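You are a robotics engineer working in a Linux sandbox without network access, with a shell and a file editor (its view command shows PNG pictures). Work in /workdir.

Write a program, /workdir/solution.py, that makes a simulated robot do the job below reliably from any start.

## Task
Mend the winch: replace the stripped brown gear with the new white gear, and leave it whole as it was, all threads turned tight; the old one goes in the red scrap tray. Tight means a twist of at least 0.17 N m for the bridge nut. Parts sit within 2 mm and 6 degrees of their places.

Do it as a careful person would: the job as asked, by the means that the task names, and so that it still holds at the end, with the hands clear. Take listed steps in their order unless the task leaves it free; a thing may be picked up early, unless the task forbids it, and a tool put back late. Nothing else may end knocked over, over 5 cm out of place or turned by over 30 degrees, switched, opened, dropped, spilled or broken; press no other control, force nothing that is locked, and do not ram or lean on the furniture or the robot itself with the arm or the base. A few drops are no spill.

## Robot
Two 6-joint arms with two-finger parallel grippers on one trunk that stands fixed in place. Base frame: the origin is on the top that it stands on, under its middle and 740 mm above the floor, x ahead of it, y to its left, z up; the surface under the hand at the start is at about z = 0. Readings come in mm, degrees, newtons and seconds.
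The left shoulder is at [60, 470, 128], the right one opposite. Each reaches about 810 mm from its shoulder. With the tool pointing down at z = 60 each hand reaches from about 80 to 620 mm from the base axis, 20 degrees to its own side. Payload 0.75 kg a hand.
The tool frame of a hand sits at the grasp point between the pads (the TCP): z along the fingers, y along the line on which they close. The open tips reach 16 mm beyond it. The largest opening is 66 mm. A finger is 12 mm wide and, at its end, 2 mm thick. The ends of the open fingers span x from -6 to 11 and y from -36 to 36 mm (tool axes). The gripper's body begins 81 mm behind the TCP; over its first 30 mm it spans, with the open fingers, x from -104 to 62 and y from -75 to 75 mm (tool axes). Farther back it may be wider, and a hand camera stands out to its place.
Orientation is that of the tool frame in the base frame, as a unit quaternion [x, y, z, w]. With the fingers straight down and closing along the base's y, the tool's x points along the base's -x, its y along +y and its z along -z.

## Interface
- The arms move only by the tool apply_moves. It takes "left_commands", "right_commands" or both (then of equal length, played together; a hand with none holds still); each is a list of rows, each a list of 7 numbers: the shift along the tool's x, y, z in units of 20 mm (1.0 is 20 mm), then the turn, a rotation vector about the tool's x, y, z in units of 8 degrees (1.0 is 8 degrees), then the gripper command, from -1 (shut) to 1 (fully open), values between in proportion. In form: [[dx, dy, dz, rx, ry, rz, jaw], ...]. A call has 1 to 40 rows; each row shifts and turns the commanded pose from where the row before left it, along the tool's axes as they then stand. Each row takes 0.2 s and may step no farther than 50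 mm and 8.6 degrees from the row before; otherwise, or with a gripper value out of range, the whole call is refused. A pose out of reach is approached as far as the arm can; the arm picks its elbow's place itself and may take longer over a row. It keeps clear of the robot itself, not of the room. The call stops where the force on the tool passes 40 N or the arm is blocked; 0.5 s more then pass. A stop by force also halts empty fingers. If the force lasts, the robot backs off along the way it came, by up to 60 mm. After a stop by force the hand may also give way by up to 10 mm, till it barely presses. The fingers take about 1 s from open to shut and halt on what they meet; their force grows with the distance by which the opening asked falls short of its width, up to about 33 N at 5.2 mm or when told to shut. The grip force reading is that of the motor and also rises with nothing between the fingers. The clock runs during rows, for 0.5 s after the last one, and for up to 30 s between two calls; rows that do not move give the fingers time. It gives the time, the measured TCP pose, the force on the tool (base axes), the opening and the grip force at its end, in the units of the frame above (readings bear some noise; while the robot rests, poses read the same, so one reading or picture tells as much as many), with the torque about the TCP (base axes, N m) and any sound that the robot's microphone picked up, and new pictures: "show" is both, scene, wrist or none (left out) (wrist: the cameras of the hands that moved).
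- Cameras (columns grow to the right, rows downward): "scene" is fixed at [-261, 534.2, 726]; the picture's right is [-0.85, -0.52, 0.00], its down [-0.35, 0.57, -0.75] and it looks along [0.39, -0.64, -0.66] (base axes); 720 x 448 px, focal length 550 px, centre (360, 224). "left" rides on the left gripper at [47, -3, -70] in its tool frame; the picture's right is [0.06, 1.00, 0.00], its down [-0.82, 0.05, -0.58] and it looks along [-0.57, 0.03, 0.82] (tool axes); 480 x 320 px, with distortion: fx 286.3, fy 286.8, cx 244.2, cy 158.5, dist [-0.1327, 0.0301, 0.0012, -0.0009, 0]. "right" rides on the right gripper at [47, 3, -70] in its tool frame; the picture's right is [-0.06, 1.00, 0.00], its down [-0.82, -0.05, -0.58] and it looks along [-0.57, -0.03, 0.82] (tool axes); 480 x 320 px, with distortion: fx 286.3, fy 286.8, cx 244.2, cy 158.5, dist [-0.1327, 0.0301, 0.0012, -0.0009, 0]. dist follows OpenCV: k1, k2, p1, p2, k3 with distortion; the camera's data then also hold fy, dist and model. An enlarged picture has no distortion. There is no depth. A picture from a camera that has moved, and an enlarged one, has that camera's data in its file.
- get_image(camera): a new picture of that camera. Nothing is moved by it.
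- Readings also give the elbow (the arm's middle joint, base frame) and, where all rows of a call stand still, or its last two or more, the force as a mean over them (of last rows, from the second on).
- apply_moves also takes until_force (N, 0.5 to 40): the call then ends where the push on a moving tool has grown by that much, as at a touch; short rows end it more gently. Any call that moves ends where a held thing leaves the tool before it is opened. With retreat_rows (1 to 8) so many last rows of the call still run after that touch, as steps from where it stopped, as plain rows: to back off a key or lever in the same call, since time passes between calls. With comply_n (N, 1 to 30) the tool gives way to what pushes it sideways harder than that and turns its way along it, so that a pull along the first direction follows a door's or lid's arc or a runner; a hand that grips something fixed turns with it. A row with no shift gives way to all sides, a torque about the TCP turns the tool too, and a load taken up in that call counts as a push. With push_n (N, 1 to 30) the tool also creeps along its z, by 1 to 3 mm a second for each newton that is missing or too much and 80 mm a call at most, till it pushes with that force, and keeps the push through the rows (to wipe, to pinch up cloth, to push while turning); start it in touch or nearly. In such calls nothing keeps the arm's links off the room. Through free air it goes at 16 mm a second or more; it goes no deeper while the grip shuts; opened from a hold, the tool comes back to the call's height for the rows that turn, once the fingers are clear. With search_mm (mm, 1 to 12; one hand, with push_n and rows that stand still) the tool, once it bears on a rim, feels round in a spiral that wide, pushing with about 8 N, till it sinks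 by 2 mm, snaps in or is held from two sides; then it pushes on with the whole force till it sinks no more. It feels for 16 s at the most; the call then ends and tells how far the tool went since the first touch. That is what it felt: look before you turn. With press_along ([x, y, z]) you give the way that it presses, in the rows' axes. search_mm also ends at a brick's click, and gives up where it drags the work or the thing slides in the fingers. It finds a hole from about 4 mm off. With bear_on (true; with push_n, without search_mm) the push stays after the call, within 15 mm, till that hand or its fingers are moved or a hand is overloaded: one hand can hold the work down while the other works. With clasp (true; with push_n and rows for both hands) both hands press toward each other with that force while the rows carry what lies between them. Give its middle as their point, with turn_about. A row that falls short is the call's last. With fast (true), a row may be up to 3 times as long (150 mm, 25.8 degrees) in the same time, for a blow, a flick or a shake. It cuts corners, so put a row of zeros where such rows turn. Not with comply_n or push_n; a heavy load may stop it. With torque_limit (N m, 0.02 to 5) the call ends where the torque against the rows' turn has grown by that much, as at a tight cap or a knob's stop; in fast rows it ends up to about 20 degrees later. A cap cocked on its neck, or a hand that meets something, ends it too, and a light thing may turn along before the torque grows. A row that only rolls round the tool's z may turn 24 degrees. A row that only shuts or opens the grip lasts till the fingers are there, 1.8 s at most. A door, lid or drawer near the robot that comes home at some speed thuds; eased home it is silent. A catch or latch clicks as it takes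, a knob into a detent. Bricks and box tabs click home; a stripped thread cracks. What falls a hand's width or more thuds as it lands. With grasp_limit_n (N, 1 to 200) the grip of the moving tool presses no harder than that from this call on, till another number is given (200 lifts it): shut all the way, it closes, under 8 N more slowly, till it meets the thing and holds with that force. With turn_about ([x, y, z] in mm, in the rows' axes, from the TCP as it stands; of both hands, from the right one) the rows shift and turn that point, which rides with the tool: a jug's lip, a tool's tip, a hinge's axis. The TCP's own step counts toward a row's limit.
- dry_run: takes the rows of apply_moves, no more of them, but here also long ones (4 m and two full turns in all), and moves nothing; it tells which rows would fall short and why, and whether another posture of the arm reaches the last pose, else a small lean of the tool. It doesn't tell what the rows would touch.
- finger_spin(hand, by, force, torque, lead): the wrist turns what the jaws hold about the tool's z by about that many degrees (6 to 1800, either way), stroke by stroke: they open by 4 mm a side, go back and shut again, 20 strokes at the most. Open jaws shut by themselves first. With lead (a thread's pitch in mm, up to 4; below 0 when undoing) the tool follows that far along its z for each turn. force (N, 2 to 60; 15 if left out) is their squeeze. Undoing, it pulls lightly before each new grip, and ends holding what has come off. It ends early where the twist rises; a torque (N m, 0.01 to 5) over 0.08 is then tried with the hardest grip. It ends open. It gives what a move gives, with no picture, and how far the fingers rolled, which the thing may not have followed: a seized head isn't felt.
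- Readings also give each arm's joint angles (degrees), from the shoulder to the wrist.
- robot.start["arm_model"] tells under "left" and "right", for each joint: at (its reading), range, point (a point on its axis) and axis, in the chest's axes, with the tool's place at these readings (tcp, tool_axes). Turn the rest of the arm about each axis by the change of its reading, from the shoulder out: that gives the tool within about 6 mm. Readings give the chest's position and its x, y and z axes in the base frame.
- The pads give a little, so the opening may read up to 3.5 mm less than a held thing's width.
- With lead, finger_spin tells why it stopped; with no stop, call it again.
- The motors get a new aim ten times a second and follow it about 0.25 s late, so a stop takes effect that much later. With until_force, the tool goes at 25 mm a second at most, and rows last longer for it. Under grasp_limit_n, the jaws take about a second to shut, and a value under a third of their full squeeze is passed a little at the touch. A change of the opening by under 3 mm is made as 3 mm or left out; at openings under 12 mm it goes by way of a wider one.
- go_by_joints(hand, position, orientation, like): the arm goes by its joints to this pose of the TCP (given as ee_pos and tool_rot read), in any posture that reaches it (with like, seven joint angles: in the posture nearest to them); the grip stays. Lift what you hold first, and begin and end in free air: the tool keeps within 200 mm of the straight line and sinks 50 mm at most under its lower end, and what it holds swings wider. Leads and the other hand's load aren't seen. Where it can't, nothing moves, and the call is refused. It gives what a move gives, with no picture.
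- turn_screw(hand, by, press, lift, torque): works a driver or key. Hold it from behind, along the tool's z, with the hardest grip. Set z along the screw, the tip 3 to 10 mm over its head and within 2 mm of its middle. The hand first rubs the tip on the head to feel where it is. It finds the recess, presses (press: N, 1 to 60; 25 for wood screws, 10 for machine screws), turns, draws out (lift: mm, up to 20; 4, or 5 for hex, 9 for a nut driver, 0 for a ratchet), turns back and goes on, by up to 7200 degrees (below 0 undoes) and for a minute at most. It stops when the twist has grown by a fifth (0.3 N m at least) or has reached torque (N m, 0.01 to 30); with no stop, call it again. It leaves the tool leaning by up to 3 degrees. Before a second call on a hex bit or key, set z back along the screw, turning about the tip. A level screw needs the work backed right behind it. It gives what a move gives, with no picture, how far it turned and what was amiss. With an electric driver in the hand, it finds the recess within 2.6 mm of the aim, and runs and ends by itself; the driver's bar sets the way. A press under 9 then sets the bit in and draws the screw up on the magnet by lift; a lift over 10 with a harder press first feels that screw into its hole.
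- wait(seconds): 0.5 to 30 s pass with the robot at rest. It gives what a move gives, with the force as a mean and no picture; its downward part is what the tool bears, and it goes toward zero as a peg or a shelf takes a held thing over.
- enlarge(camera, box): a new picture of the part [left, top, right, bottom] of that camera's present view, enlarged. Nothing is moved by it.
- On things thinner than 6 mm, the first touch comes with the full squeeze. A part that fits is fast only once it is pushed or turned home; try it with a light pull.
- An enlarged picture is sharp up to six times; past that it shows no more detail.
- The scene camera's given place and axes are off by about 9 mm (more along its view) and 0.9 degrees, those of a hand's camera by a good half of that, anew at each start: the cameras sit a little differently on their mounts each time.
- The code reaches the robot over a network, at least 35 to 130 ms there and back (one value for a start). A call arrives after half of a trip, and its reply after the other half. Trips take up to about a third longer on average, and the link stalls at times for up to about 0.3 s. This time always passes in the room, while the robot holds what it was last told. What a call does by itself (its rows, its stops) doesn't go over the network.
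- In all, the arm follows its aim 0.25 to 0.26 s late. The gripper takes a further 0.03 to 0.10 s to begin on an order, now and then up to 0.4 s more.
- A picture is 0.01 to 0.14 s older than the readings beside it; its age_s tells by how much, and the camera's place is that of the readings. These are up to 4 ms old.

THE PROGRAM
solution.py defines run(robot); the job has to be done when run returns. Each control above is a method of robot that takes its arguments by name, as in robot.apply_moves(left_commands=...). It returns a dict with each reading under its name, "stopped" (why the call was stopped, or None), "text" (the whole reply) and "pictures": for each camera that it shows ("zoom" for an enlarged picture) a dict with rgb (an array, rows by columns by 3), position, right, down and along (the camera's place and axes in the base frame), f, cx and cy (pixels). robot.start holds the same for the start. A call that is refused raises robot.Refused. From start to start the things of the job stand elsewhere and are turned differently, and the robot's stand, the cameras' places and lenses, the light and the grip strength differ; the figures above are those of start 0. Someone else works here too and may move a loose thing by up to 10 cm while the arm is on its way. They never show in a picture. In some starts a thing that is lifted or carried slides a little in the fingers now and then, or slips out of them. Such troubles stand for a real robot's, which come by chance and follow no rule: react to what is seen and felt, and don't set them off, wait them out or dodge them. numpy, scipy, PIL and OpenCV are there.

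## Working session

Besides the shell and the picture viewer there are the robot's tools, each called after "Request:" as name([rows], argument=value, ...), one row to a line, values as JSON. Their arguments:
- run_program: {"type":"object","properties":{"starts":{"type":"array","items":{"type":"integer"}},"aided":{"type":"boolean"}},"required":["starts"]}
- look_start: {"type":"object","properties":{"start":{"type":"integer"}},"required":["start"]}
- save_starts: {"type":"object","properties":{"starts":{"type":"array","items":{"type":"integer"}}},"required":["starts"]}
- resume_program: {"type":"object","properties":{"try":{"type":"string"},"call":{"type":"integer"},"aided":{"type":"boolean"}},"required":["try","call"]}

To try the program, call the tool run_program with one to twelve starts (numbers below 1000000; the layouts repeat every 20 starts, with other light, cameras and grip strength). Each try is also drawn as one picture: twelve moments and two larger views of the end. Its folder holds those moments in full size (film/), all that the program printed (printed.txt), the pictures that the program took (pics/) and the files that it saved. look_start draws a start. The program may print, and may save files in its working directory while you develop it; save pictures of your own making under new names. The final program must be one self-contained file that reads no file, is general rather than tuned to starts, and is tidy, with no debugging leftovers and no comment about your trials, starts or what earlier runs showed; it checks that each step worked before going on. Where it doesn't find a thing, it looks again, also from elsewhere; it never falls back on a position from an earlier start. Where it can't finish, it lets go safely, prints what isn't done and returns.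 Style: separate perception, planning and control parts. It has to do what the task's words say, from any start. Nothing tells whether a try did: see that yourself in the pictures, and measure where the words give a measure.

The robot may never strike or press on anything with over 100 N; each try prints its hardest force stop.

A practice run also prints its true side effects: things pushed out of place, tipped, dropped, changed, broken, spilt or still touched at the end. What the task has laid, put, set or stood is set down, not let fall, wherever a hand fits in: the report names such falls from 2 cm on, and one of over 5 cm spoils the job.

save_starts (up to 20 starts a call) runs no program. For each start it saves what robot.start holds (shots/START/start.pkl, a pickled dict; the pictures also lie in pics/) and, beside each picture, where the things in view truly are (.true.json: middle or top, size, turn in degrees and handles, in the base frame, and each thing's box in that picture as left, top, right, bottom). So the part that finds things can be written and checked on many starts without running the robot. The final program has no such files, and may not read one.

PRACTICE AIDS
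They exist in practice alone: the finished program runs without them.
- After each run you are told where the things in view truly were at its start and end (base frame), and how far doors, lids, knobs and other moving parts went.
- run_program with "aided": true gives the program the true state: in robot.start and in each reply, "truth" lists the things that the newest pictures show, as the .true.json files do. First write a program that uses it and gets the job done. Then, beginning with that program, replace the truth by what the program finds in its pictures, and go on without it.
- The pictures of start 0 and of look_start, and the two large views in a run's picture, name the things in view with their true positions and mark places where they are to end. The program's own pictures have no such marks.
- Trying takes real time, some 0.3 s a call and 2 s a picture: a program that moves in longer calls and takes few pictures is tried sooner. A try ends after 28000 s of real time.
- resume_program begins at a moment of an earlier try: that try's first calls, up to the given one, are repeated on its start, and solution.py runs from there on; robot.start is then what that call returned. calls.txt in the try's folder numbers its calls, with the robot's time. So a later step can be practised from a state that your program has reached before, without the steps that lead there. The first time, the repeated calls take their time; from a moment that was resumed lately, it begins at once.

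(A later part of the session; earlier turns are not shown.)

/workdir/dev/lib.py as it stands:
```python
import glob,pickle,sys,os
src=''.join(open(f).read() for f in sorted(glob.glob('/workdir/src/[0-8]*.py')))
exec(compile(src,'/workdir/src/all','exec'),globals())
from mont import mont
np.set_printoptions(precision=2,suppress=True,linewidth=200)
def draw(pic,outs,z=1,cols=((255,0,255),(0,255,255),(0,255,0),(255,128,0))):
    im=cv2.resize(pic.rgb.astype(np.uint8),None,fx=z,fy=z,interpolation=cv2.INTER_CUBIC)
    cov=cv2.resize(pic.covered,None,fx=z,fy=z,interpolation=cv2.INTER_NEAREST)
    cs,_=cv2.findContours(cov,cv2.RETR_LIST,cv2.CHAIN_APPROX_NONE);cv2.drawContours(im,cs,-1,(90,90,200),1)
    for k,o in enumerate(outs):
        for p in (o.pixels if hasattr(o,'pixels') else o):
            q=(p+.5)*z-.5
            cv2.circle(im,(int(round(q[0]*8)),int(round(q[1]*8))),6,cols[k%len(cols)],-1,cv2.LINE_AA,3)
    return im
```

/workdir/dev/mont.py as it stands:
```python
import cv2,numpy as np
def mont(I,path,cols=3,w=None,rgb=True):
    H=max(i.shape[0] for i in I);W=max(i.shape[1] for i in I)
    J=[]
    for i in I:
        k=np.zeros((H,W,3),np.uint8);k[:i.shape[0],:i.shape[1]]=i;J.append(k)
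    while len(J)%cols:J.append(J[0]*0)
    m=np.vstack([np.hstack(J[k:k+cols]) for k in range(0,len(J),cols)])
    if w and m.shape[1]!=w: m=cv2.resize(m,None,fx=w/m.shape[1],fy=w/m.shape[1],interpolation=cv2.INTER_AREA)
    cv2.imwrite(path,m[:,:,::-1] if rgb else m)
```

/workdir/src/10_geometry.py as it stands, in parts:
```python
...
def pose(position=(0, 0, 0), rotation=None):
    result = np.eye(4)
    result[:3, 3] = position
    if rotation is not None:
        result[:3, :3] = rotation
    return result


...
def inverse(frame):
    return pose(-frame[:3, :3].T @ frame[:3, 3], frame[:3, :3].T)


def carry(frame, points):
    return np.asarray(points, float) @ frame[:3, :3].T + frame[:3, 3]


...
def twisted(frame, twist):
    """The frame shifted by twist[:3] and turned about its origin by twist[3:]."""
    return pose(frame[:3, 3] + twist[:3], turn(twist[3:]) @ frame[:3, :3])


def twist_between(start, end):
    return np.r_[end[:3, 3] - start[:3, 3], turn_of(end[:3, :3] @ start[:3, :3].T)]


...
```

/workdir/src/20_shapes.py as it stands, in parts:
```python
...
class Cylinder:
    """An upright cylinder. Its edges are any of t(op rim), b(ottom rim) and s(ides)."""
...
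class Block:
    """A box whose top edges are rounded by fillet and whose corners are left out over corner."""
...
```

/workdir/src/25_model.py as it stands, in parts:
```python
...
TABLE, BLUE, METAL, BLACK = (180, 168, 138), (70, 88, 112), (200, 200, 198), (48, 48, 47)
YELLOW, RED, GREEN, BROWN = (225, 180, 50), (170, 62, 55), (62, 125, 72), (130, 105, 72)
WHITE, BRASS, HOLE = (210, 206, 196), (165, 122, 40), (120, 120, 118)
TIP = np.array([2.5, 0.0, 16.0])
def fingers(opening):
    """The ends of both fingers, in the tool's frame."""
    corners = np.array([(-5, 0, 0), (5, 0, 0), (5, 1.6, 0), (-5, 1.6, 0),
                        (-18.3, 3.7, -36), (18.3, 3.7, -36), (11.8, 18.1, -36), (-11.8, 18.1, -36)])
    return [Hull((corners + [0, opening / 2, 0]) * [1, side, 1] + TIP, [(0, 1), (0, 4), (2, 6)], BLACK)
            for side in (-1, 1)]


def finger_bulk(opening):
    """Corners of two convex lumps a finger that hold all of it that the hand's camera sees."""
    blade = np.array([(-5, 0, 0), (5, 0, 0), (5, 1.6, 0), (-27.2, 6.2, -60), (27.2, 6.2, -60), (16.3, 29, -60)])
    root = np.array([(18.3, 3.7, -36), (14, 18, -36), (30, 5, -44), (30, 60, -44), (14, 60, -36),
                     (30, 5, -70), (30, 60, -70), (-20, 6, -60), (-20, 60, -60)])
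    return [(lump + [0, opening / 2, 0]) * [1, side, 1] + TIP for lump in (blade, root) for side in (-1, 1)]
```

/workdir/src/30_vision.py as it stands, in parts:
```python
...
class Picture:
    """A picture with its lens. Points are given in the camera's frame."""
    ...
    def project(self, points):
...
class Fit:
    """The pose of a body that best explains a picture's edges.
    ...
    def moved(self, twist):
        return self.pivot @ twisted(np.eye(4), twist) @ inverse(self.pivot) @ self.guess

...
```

```bash
cd /workdir/dev; cat > kin1.py <<'EOF'
from lib import *
def winch():
    return [Block([-37,-100,0],[62.5,100,30],BLUE,fillet=2.5,corner=4,edges='t'),
      Block([-15,-100,72],[15,100,80],METAL,corner=8),
      Cylinder(0,-40,19,100,103,YELLOW),Cylinder(0,-40,15,84,100,YELLOW,'s'),Cylinder(0,-40,19,81,84,YELLOW),
      *[Cylinder(0,y,12.1,83.2,94.8,BLACK) for y in(-86,86)],
      *[Cylinder(0,y,7,30,72,METAL,'s') for y in(-86,86)],
      *[Cylinder(0,y,3.3,79,80.01,HOLE,'t') for y in(0,40)],
      Cylinder(40.4,40,9.6,31,39.2,BRASS,'t'),
      Cylinder(0,40,29.5,31,39,BROWN,''),Cylinder(0,0,29.5,41,49,GREEN,''),Cylinder(0,-40,29.5,51,59,RED,''),
      Cylinder(0,40,14,31,50,BROWN,''),Cylinder(0,0,14,41,60,GREEN,''),Cylinder(0,-40,9,51,80,RED,'')]
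def campose(s):
    R=np.c_[s['right'],s['down'],s['along']];u,_,vt=np.linalg.svd(R);return pose(s['position'],u@vt)
def cover(pic,M,w):
    for lump in finger_bulk(w):
        a,b=np.triu_indices(len(lump),1);P=lump[a]+np.linspace(0,1,12)[:,None,None]*(lump[b]-lump[a])
        P=carry(M,P.reshape(-1,3));P=P[(P[:,2]>8)&(np.linalg.norm(P[:,:2],axis=1)<1.4*P[:,2])]
        cv2.fillConvexPoly(pic.covered,cv2.convexHull(np.rint(pic.project(P)).astype(np.int32)),1)
    pic.covered=cv2.dilate(pic.covered,np.ones((5,5),np.uint8))
if __name__=='__main__':
  res={};ims=[]
  for k in(3,5):
    S,am,ch=pickle.load(open(f'../runs/008_start{k}/snaps.pkl','rb'))
    for side in('left','right'):
        V=[s for s in S if s['side']==side]
        M0=inverse(campose(V[0]))@V[0]['T']
        fs=[Fit(Picture(s),fingers(s['w']),M0,M0@pose(TIP),[6,6,6,.5,.5,.5]) for s in V[:8]]
        tw=np.array([f.twist for f in fs]);print('mount',np.median(tw,0),tw.std(0));M=fs[0].moved(np.median(tw,0))
        corr=np.zeros(6);first=True
        for s in V:
            pic=Picture(s);cover(pic,M,s['w'])
            Tb=twisted(s['T'],corr);G=M@inverse(Tb)@pose(s['c'])
            f=Fit(pic,winch(),G,M,[10,10,10,3,3,3] if first else [4,4,4,1.5,1.5,1.5]);first=False
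            Tt=pose(s['c'])@inverse(f.frame)@M;corr=twist_between(s['T'],Tt)
            s['true']=Tt;s['sup']=f.support;s['err']=f.error;s['M']=M
            if k==3 or s['tag']=='pose':print(k,side[0],s['tag'],'lag',twist_between(s['aim'],s['T']),'corr',corr,round(f.support,2),f.error[[0,3]])
            ims.append(draw(pic,[f.outline]))
        res[k,side]=([{a:b for a,b in s.items() if a!='rgb'} for s in V],am[side],ch)
  pickle.dump(res,open('kin.pkl','wb'))
  mont(ims[28:37],'../pics/a.png',3)
EOF
python3 kin1.py; grep -n -i "force\|stop" ../runs/008_start5/calls.txt | head
```

```text
mount [-5.35 -1.47 10.79  0.05 -0.11 -0.07] [0.04 0.01 0.08 0.05 0.06 0.03]
3 l pose lag [51.9  15.2  65.4   0.92  0.46 -0.46] corr [-1.3   8.98  3.71 -0.84  2.26 -3.43] 0.94 [0.59 0.21]
3 l pose lag [49.4  12.9  56.4   1.6   1.03 -0.34] corr [-1.19  7.57  4.15 -0.79  2.28 -2.87] 0.98 [0.3  0.12]
3 l pose lag [48.7  14.3  57.8   1.26  0.92 -0.69] corr [-1.79  6.23  4.44 -0.58  2.37 -2.37] 0.89 [0.25 0.14]
3 l pose lag [48.7  14.4  62.1   1.07  0.8  -0.65] corr [-2.15  5.48  2.41 -0.83  2.48 -2.32] 0.95 [0.41 0.21]
3 l pose lag [48.9  14.   63.5   0.81  0.49 -0.65] corr [-1.3   6.66  8.28 -0.17  2.16 -2.49] 0.92 [0.27 0.11]
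3 l pose lag [51.1  11.2  59.5   1.54  1.05 -0.32] corr [-2.99  7.14  9.2  -0.37  2.04 -3.  ] 0.92 [0.5  0.13]
3 l pose lag [49.8  12.5  60.6   1.18  0.75 -0.65] corr [-3.88  7.18  2.25 -0.82  2.11 -2.59] 0.94 [0.5  0.18]
3 l pose lag [49.3  14.6  65.6   0.57  0.41 -0.32] corr [-0.76  7.16  8.37 -0.13  2.08 -2.84] 0.9 [0.35 0.11]
3 l rep lag [49.6  13.6  55.3   1.97  1.17 -0.18] corr [-3.32  6.45  9.63 -0.07  1.69 -2.62] 0.9 [0.62 0.23]
3 l rep lag [49.1  12.8  57.9   1.67  1.04 -0.18] corr [-1.46  6.48  2.11 -0.64  2.6  -2.58] 0.94 [0.58 0.23]
3 l rep lag [50.1  11.9  56.8   1.52  0.98 -0.43] corr [-1.52  6.63  2.03 -0.75  2.68 -2.49] 0.96 [0.53 0.21]
3 l rep lag [50.2  12.2  56.    1.67  1.04 -0.65] corr [-1.34  6.6   1.62 -0.87  2.64 -2.53] 0.95 [0.54 0.22]
3 l roll lag [50.3  13.4  55.4   1.97  0.9  -0.87] corr [-1.83  6.91  4.43 -0.79  2.46 -2.66] 0.9 [0.28 0.14]
3 l roll lag [50.3  13.3  55.1   1.94  1.06 -0.75] corr [-2.47  7.54  4.12 -1.02  1.96 -2.9 ] 0.97 [0.54 0.27]
3 l roll lag [50.3  13.2  55.6   1.82  1.   -1.06] corr [-1.2   4.56  5.07 -0.13  2.47 -2.98] 0.92 [0.74 0.27]
3 l roll lag [50.5  13.6  56.5   1.73  0.92 -0.18] corr [-2.25  7.22  4.19 -0.84  2.05 -2.96] 0.98 [0.55 0.27]
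3 l roll lag [50.5  14.5  56.8   1.85  0.91 -0.17] corr [-2.06  6.6   4.26 -0.7   2.41 -2.69] 0.92 [0.29 0.14]
3 l roll lag [50.3  15.6  56.4   2.29  1.04 -0.28] corr [-3.88  6.82  9.47 -0.1   1.6  -2.6 ] 0.9 [0.6  0.22]
3 l roll lag [51.1  14.6  56.7   1.77  0.81 -0.05] corr [-2.8   7.27  8.09 -0.1   1.68 -2.72] 0.89 [0.38 0.12]
3 l roll lag [50.2  15.5  58.4   1.94  1.05 -0.27] corr [ 1.01  8.3   2.97 -1.14  3.62 -2.6 ] 0.79 [0.38 0.14]
3 l step lag [49.8  12.7  59.4   1.54  0.73 -0.43] corr [-1.33  7.39  1.27 -1.11  2.67 -2.62] 0.89 [0.61 0.24]
3 l step lag [49.1  12.7  59.7   1.42  1.03 -0.43] corr [-1.36  7.14  1.45 -1.05  2.61 -2.6 ] 0.94 [0.59 0.23]
3 l step lag [49.4  12.2  61.5   1.22  0.86 -0.43] corr [-1.25  7.2   1.17 -0.88  2.6  -2.66] 0.94 [0.63 0.23]
3 l step lag [50.1  12.5  57.6   1.63  0.94 -0.54] corr [-1.35  7.02  1.35 -0.86  2.68 -2.63] 0.96 [0.61 0.23]
3 l down lag [49.9  13.   55.8   1.88  0.96 -0.54] corr [-1.29  6.63  2.03 -0.92  2.75 -2.46] 0.94 [0.54 0.22]
3 l down lag [49.9  13.   56.8   1.89  0.96 -0.43] corr [-1.37  6.7   2.16 -0.98  2.69 -2.46] 0.93 [0.49 0.22]
3 l down lag [50.3  13.4  56.6   1.89  0.96 -0.43] corr [-1.7   6.5   2.11 -1.05  2.74 -2.36] 0.95 [0.44 0.21]
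3 l up lag [48.4  16.5  64.5   1.03  0.69 -0.54] corr [-1.29  6.64  0.84 -0.77  2.61 -2.65] 0.94 [0.64 0.23]
mount [ 6.55 -0.04  1.01  0.06 -0.24 -0.06] [0.02 0.03 0.09 0.02 0.06 0.03]
3 r pose lag [-1.3   1.    2.9   0.11 -0.57 -0.11] corr [-1.3  -0.31 -0.42 -0.72 -2.09  4.94] 0.94 [0.23 0.11]
3 r pose lag [-0.2   0.4   1.4   0.11 -0.57 -0.34] corr [-0.52 -0.51  0.76 -0.63 -1.73  5.07] 0.85 [0.19 0.1 ]
3 r pose lag [-0.5   2.1   1.9   0.11 -0.34  0.  ] corr [-0.12 -1.06  0.95 -0.36 -1.67  5.37] 0.85 [0.14 0.16]
3 r pose lag [-1.    0.8   1.6  -0.04 -0.51 -0.08] corr [ 0.33 -1.46 -0.03 -0.86 -1.82  5.14] 0.85 [0.11 0.09]
3 r pose lag [-0.3   1.9   2.6   0.16 -0.65 -0.32] corr [ 1.19 -1.81 -0.16 -0.71 -1.69  5.28] 0.84 [0.11 0.07]
3 r pose lag [-0.7   1.7   3.5   0.16 -0.65 -0.32] corr [ 0.66 -2.12 -0.83 -0.58 -1.72  5.05] 0.88 [0.22 0.1 ]
3 r pose lag [-1.8   0.7   3.    0.31 -0.74  0.18] corr [ 0.58 -1.73 -1.92 -0.46 -1.88  5.05] 0.81 [0.25 0.11]
3 r pose lag [-1.    0.7   3.6   0.24 -0.41  0.  ] corr [ 1.07 -1.81  0.14 -0.79 -1.75  5.14] 0.92 [0.09 0.07]
3 r rep lag [-45.    22.1  -11.9   -1.07   0.8    9.26] corr [ 0.27 -1.11  0.14 -0.73 -1.47  5.12] 0.87 [0.11 0.09]
3 r rep lag [-45.5   22.   -12.1   -0.97   0.84   9.26] corr [ 0.27 -0.97  0.01 -0.7  -1.55  5.  ] 0.89 [0.11 0.09]
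3 r rep lag [-45.8   21.4  -11.7   -0.99   1.2    9.51] corr [ 0.34 -1.14  0.09 -0.68 -1.61  5.02] 0.87 [0.11 0.09]
3 r rep lag [-45.1   21.5  -12.2   -0.91   0.99   9.26] corr [ 0.18 -1.01  0.2  -0.66 -1.6   5.1 ] 0.88 [0.11 0.09]
3 r roll lag [-61.4   26.8  -12.3   -0.61   1.09  30.64] corr [ 0.55 -0.67 -0.28 -0.65 -1.59  5.04] 0.88 [0.15 0.1 ]
3 r roll lag [-91.7   40.9  -12.9    0.42   0.53  41.82] corr [ 1.05  0.52  0.82 -0.73 -0.7   4.76] 0.88 [0.35 0.19]
3 r roll lag [-96.1   43.4  -13.1    0.89   0.56  70.29] corr [ 1.28  0.12  0.82 -0.4  -0.84  4.88] 0.86 [0.36 0.19]
3 r roll lag [-95.8   42.1  -13.     0.58   0.66  70.02] corr [ 1.05 -3.95 -1.    0.38 -1.65  5.84] 0.82 [0.54 0.31]
3 r roll lag [-95.5   42.7  -13.2    0.66   0.58  70.38] corr [ 3.74 -2.42 -2.88  0.67 -1.26  5.92] 0.9 [0.34 0.26]
3 r roll lag [-95.4   42.3  -13.2    0.54   0.62  70.16] corr [ 4.14 -0.62 -3.08 -0.16 -1.22  5.25] 0.96 [1.17 0.6 ]
3 r roll lag [-95.4   42.5  -13.2    0.78   0.59  70.45] corr [ 3.46 -0.41 -3.26 -0.1  -1.79  5.38] 0.89 [1.85 0.82]
3 r roll lag [-95.3   42.6  -13.2    0.79   0.63  70.3 ] corr [ 3.46 -0.41 -3.26 -0.1  -1.79  5.38] 0.0 [4.  1.5]
3 r step lag [-96.4   40.2  -12.3    0.72   0.82  70.32] corr [ 3.34 -0.3  -2.77 -0.51 -1.45  5.18] 0.91 [0.77 0.26]
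3 r step lag [-96.4   41.1  -11.7    0.6    0.78  70.06] corr [ 3.44 -0.08 -2.47 -0.61 -1.48  5.18] 0.9 [0.78 0.26]
3 r step lag [-97.1   42.1  -12.2    0.72   0.83  70.16] corr [ 3.4  -0.18 -2.36 -0.64 -1.42  5.15] 0.91 [0.8  0.27]
3 r step lag [-97.4   43.5  -11.6    0.88   0.76  70.32] corr [ 2.98  1.09 -3.25 -0.96 -1.72  4.92] 0.88 [1.13 0.27]
3 r down lag [-96.4   46.3   -7.7    1.32   0.02  70.42] corr [ 3.57  0.99 -3.33 -0.71 -1.6   4.96] 0.96 [1.03 0.26]
3 r down lag [-96.3   46.9   -8.6    1.2   -0.03  70.42] corr [ 2.42 -0.09 -3.2  -0.91 -2.4   5.06] 1.0 [1.92 0.9 ]
3 r down lag [-96.1   46.4   -7.9    1.2   -0.03  70.42] corr [ 2.31 -0.09 -4.01 -0.91 -2.63  4.98] 0.96 [3.65 1.2 ]
3 r up lag [-97.1   43.2  -20.9   -0.11   1.54  70.41] corr [ 3.5   0.69 -4.04 -1.18 -1.89  5.03] 0.91 [0.93 0.55]
mount [ 2.03  0.99 -4.31  0.39 -0.22  0.27] [0.03 0.04 0.08 0.07 0.06 0.06]
5 l pose lag [-13.2   -5.7   11.5   -0.57   0.92   0.34] corr [-3.09 -2.31 -2.75  1.42 -3.    0.03] 0.85 [0.24 0.11]
5 l pose lag [-17.8   -8.9    1.9    0.23   1.38   0.23] corr [-2.05 -2.98 -2.4   1.62 -3.02 -0.51] 0.91 [0.23 0.14]
5 l pose lag [-17.1   -8.2    2.6    0.11   1.38   0.46] corr [-1.77 -3.07 -2.36  1.64 -3.12 -1.01] 0.93 [0.39 0.21]
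5 l pose lag [-18.1   -8.1    1.9    0.04   1.6    0.44] corr [-0.94 -1.43 -1.42  1.69 -3.01 -1.  ] 0.91 [0.11 0.11]
5 l pose lag [-17.6   -8.     2.7   -0.24   1.7    0.49] corr [-0.24 -0.92 -2.25  1.08 -3.13 -1.2 ] 0.93 [0.11 0.06]
5 l pose lag [-17.3   -7.4    2.6   -0.24   1.7    0.32] corr [-0.97 -0.5  -2.54  1.03 -3.17 -0.84] 0.89 [0.25 0.09]
5 l pose lag [-17.2   -7.1    4.4   -0.39   1.15   0.48] corr [-0.33 -0.54 -3.11  0.9  -3.   -1.18] 0.9 [0.25 0.12]
5 l pose lag [-18.3   -8.5    4.5   -0.16   1.62   0.4 ] corr [-1.29 -0.86 -2.34  0.68 -3.18 -0.6 ] 0.95 [0.16 0.07]
mount [ 0.21 -0.2  -0.24 -0.12  0.58 -0.05] [0.05 0.03 0.08 0.08 0.08 0.05]
5 r pose lag [ 14.7  -11.6    4.2    0.    -0.34  -2.64] corr [-1.86  0.8   0.52 -0.52 -2.49  2.99] 0.94 [0.25 0.11]
5 r pose lag [ 35.6  -25.6   19.2    1.26  -2.29  -6.31] corr [-1.41  0.95  0.42 -0.52 -2.47  3.19] 0.93 [0.19 0.1 ]
5 r pose lag [ 34.5  -16.    47.7    1.95  -2.64  -6.31] corr [-1.28  0.89  0.67 -0.65 -2.44  3.34] 0.92 [0.17 0.1 ]
5 r pose lag [ 28.2  -15.1   41.     1.55  -1.34  -7.66] corr [-0.68  0.38  0.13 -0.51 -2.23  3.23] 0.88 [0.32 0.24]
5 r pose lag [ 43.8  -30.5   41.9    1.81  -1.32 -34.2 ] corr [-0.13 -0.22  0.63 -0.56 -1.64  3.22] 0.92 [0.22 0.13]
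5 r pose lag [ 22.6  -23.2   36.2    1.4   -0.58 -34.2 ] corr [-2.2  -1.07 -1.35 -0.08 -2.38  3.03] 0.92 [0.35 0.14]
5 r pose lag [ 29.8    5.6   38.3    1.57  -1.36 -34.2 ] corr [-1.37  0.04 -0.52 -0.35 -2.43  3.08] 0.86 [0.36 0.14]
5 r pose lag [ 69.8  -35.    65.1    4.69  -2.06 -34.23] corr [-1.23  1.63  4.41 -1.18 -2.65  3.76] 0.82 [0.48 0.14]
```

View /workdir/pics/a.png

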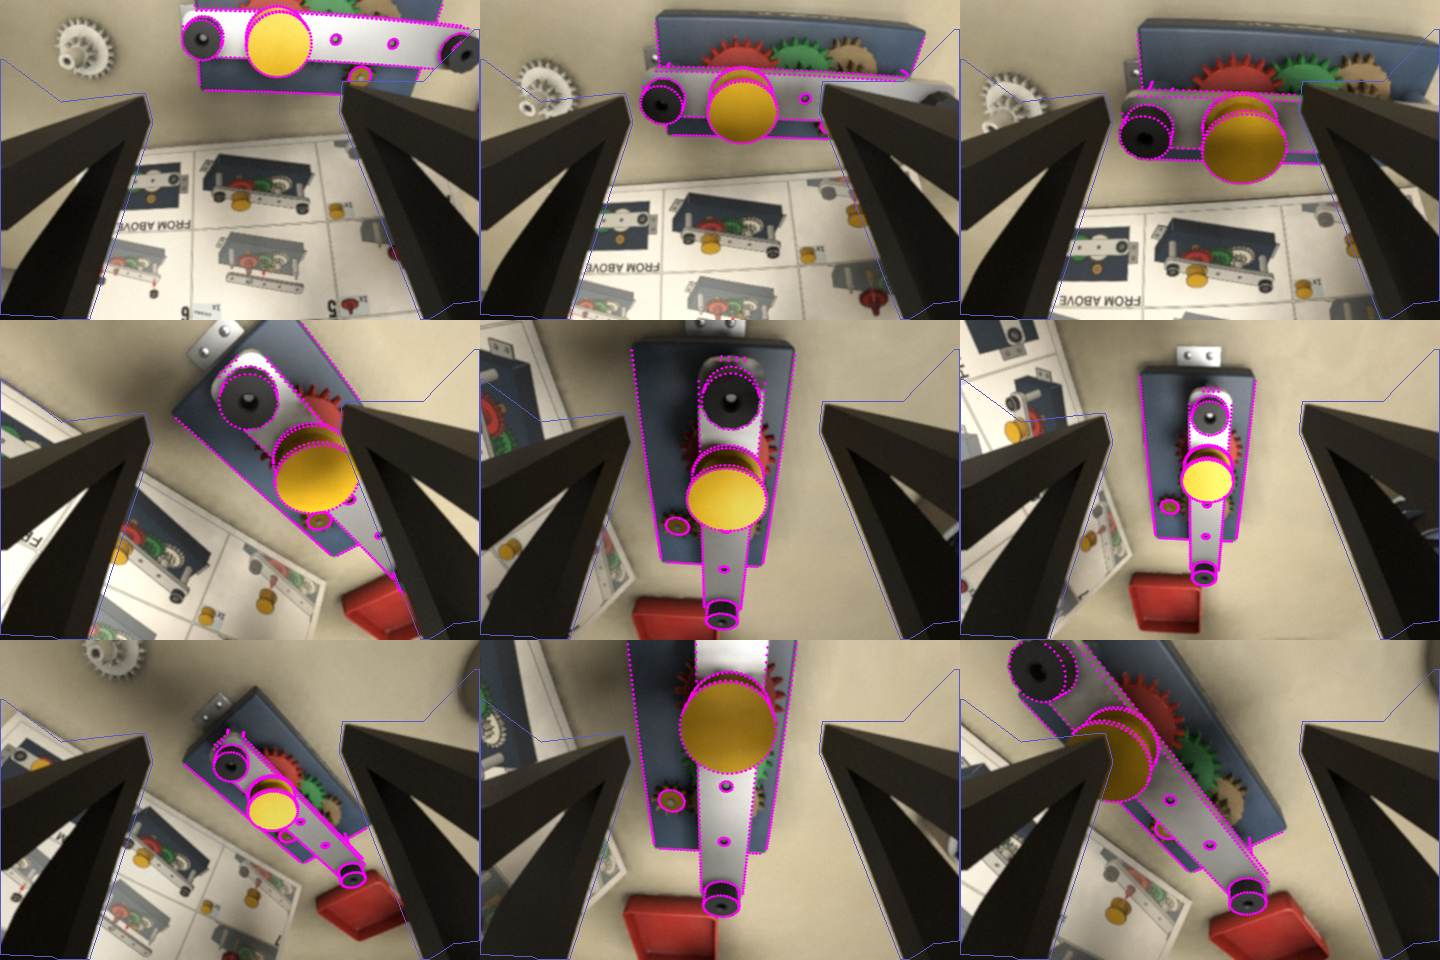

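```bash
cd /workdir; head -60 runs/008_start3/calls.txt | tr '\n' ';' | cut -c1-1800; python3 - <<'EOF'
import pickle,numpy as np
np.set_printoptions(precision=1,suppress=True,linewidth=200)
r=pickle.load(open('/workdir/dev/kin.pkl','rb'))
for k in((3,'right'),(5,'right')):
  for s in r[k][0][:16]: print(k,s['tag'],s['q'],s['T'][:3,3],s['aim'][:3,3],s['F'])
EOF
```

```text
1 0.8 s apply_moves;2 2.9 s apply_moves;3 3.7 s apply_moves;4 5.5 s apply_moves;5 7.3 s apply_moves;6 10.2 s apply_moves;7 13.0 s apply_moves;8 15.0 s apply_moves;9 17.6 s apply_moves;10 20.6 s apply_moves;11 23.2 s apply_moves;12 24.9 s apply_moves;13 26.5 s apply_moves;14 28.1 s apply_moves;15 29.8 s apply_moves;16 31.4 s apply_moves;17 33.0 s apply_moves;18 34.6 s apply_moves;19 36.2 s apply_moves;20 37.9 s apply_moves;21 39.5 s apply_moves;22 41.1 s apply_moves;23 44.1 s apply_moves;24 45.7 s apply_moves;25 47.4 s apply_moves;26 49.2 s apply_moves;27 50.4 s apply_moves;28 51.7 s apply_moves;29 52.9 s apply_moves;30 54.9 s apply_moves;31 56.1 s apply_moves;32 59.7 s apply_moves;33 61.7 s apply_moves;34 63.5 s apply_moves;35 66.4 s apply_moves;36 69.2 s apply_moves;37 71.4 s apply_moves;38 74.2 s apply_moves;39 77.1 s apply_moves;40 79.9 s apply_moves;41 81.7 s apply_moves;42 83.5 s apply_moves;43 85.3 s apply_moves;44 86.7 s apply_moves;45 88.3 s apply_moves;46 89.4 s apply_moves;47 91.1 s apply_moves;48 92.7 s apply_moves;49 94.3 s apply_moves;50 95.9 s apply_moves;51 97.5 s apply_moves;52 100.8 s apply_moves;53 102.6 s apply_moves;54 104.4 s apply_moves;55 106.2 s apply_moves;56 107.5 s apply_moves;57 108.7 s apply_moves;58 109.9 s apply_moves;59 111.9 s apply_moves;60 113.8 s apply_moves;
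(3, 'right') pose [64.5  7.9 84.9 -0.5 86.9 64.6] [ 233.7 -109.   202.9] [ 235. -110.  200.] [-0.4, 0.3, 2.8]
(3, 'right') pose [68.9  7.9 90.9 -0.5 80.9 69.2] [204.8 -99.6 171.4] [ 205. -100.  170.] [-0.6, 2.1, 3.6]
(3, 'right') pose [68.4  7.9 97.6 -0.3 74.3 68.4] [ 204.5 -107.9  136.9] [ 205. -110.  135.] [-0.2, 1.5, 2.8]
(3, 'right') pose [ 62.8   5.7 100.6  -0.5  73.6  18. ] [ 234.  -135.2  136.6] [ 235. -136.  135.] [-0.1, 2.4, 3.4]
(3, 'right') pose [ 62.8   5.6 100.5  -0.5  73.4 -26.9] [ 234.7 -134.1  137.6] [ 235. -136.  135.] [0.2, 1.4, 3.8]
(3, 'right') pose [ 60.3  -2.2  97.3  -0.4  84.4 -29.5] [ 234.3 -168.3  203.5] [ 235. -170.  200.] [-1.1, 0.3, 3.3]
(3, 'right') pose [ 68.1  -6.6 102.3  -0.6  83.8  23. ] [ 183.2 -169.3  203. ] [ 185. -170.  200.] [-0.4, 0.1, 4.3]
(3, 'right') pose [ 65.6  13.   90.2  -0.3  76.5 -24.5] [234.  -89.3 138.6] [235. -90. 135.] [-1.9, -0.8, 3.0]
(3, 'right') rep [71.5 13.1 90.2  0.4 78.1 17. ] [190.  -77.9 138.1] [ 235. -100.  150.] [-7.4, 27.4, -2.8]
(3, 'right') rep [71.5 13.  90.5  0.5 77.8 17.2] [189.5 -78.  137.9] [ 235. -100.  150.] [-8.4, 27.2, -6.0]
(3, 'right') rep [71.4 12.9 90.5  0.7 78.  16.7] [189.2 -78.6 138.3] [ 235. -100.  150.] [-10.0, 25.3, -6.4]
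(3, 'right') rep [71.4 12.9 90.6  0.6 77.8 16.9] [189.9 -78.5 137.8] [ 235. -100.  150.] [-8.9, 24.6, -6.8]
(3, 'right') roll [73.8 12.9 90.6  0.6 77.7 27.9] [173.6 -73.2 137.7] [ 235. -100.  150.] [-1.4, -2.6, -2.0]
(3, 'right') roll [78.2 13.4 90.   0.8 76.7 51.2] [143.3 -59.1 137.1] [ 235. -100.  150.] [-3.7, 17.7, -3.5]
(3, 'right') roll [78.8 13.5 89.8  1.  76.5 53.2] [138.9 -56.6 136.9] [ 235. -100.  150.] [-0.8, 5.0, 1.3]
(3, 'right') roll [78.7 13.5 89.8  0.9 76.8 23.4] [139.2 -57.9 137. ] [ 235. -100.  150.] [-1.4, -3.7, -1.4]
(5, 'right') pose [50.4 18.7 69.2 -0.3 91.8 53. ] [ 349.7 -121.6  204.2] [ 335. -110.  200.] [4.9, -3.5, 8.0]
(5, 'right') pose [51.3 15.2 77.3 -1.  85.1 57.6] [ 340.6 -125.6  189.2] [ 305. -100.  170.] [4.0, -18.9, 12.1]
(5, 'right') pose [51.3 14.5 79.5 -1.  82.8 57.6] [ 339.5 -126.   182.7] [ 305. -110.  135.] [10.8, -13.2, 16.5]
(5, 'right') pose [46.5 14.8 80.5 -0.1 82.7  9.1] [ 363.2 -151.1  176. ] [ 335. -136.  135.] [6.2, -11.6, 8.3]
(5, 'right') pose [ 43.7  14.8  80.3  -0.3  82.8 -12.1] [ 378.8 -166.5  176.9] [ 335. -136.  135.] [3.2, 2.6, 1.9]
(5, 'right') pose [ 42.9   8.2  78.1   0.1  92.2 -13. ] [ 357.6 -193.2  236.2] [ 335. -170.  200.] [8.5, 9.5, 4.7]
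(5, 'right') pose [50.5  6.2 80.3 -0.7 91.6 39.7] [ 314.8 -164.4  238.3] [ 285. -170.  200.] [4.8, 6.8, 3.4]
(5, 'right') pose [ 44.9  22.7  64.    0.4  88.3 -10.9] [ 404.8 -125.   200.1] [335. -90. 135.] [0.5, 1.7, 18.4]
(5, 'right') rep [47.  21.8 65.3  0.5 90.2 33.2] [ 383.4 -120.8  200.4] [ 335. -100.  150.] [-2.0, 6.5, 10.1]
(5, 'right') rep [47.1 21.2 65.8  0.6 89.8 33.2] [ 382.1 -120.7  202.4] [ 335. -100.  150.] [-3.3, 6.0, 10.0]
(5, 'right') rep [47.1 21.2 65.7  0.6 89.8 33.5] [ 381.9 -120.6  202.9] [ 335. -100.  150.] [-3.3, 5.4, 10.1]
(5, 'right') rep [47.1 20.9 66.1  0.5 89.9 33.3] [ 380.9 -122.1  202.9] [ 335. -100.  150.] [-11.3, -3.7, 3.6]
(5, 'right') roll [49.8 21.  66.3  1.1 89.9 61. ] [ 362.6 -107.   202. ] [ 335. -100.  150.] [-17.4, -1.6, 4.1]
(5, 'right') roll [47.4 21.3 66.6  0.6 90.  92.1] [ 378.2 -121.7  197.3] [ 335. -100.  150.] [-7.5, 1.3, 6.0]
(5, 'right') roll [ 45.7  21.5  66.9   0.1  89.8 122.7] [ 389.3 -132.3  194.6] [ 335. -100.  150.] [-4.9, -3.1, 3.0]
(5, 'right') roll [44.8 21.5 66.9 -0.2 89.6 94. ] [ 395.9 -137.7  194.1] [ 335. -100.  150.] [-3.6, -1.1, 0.6]
```

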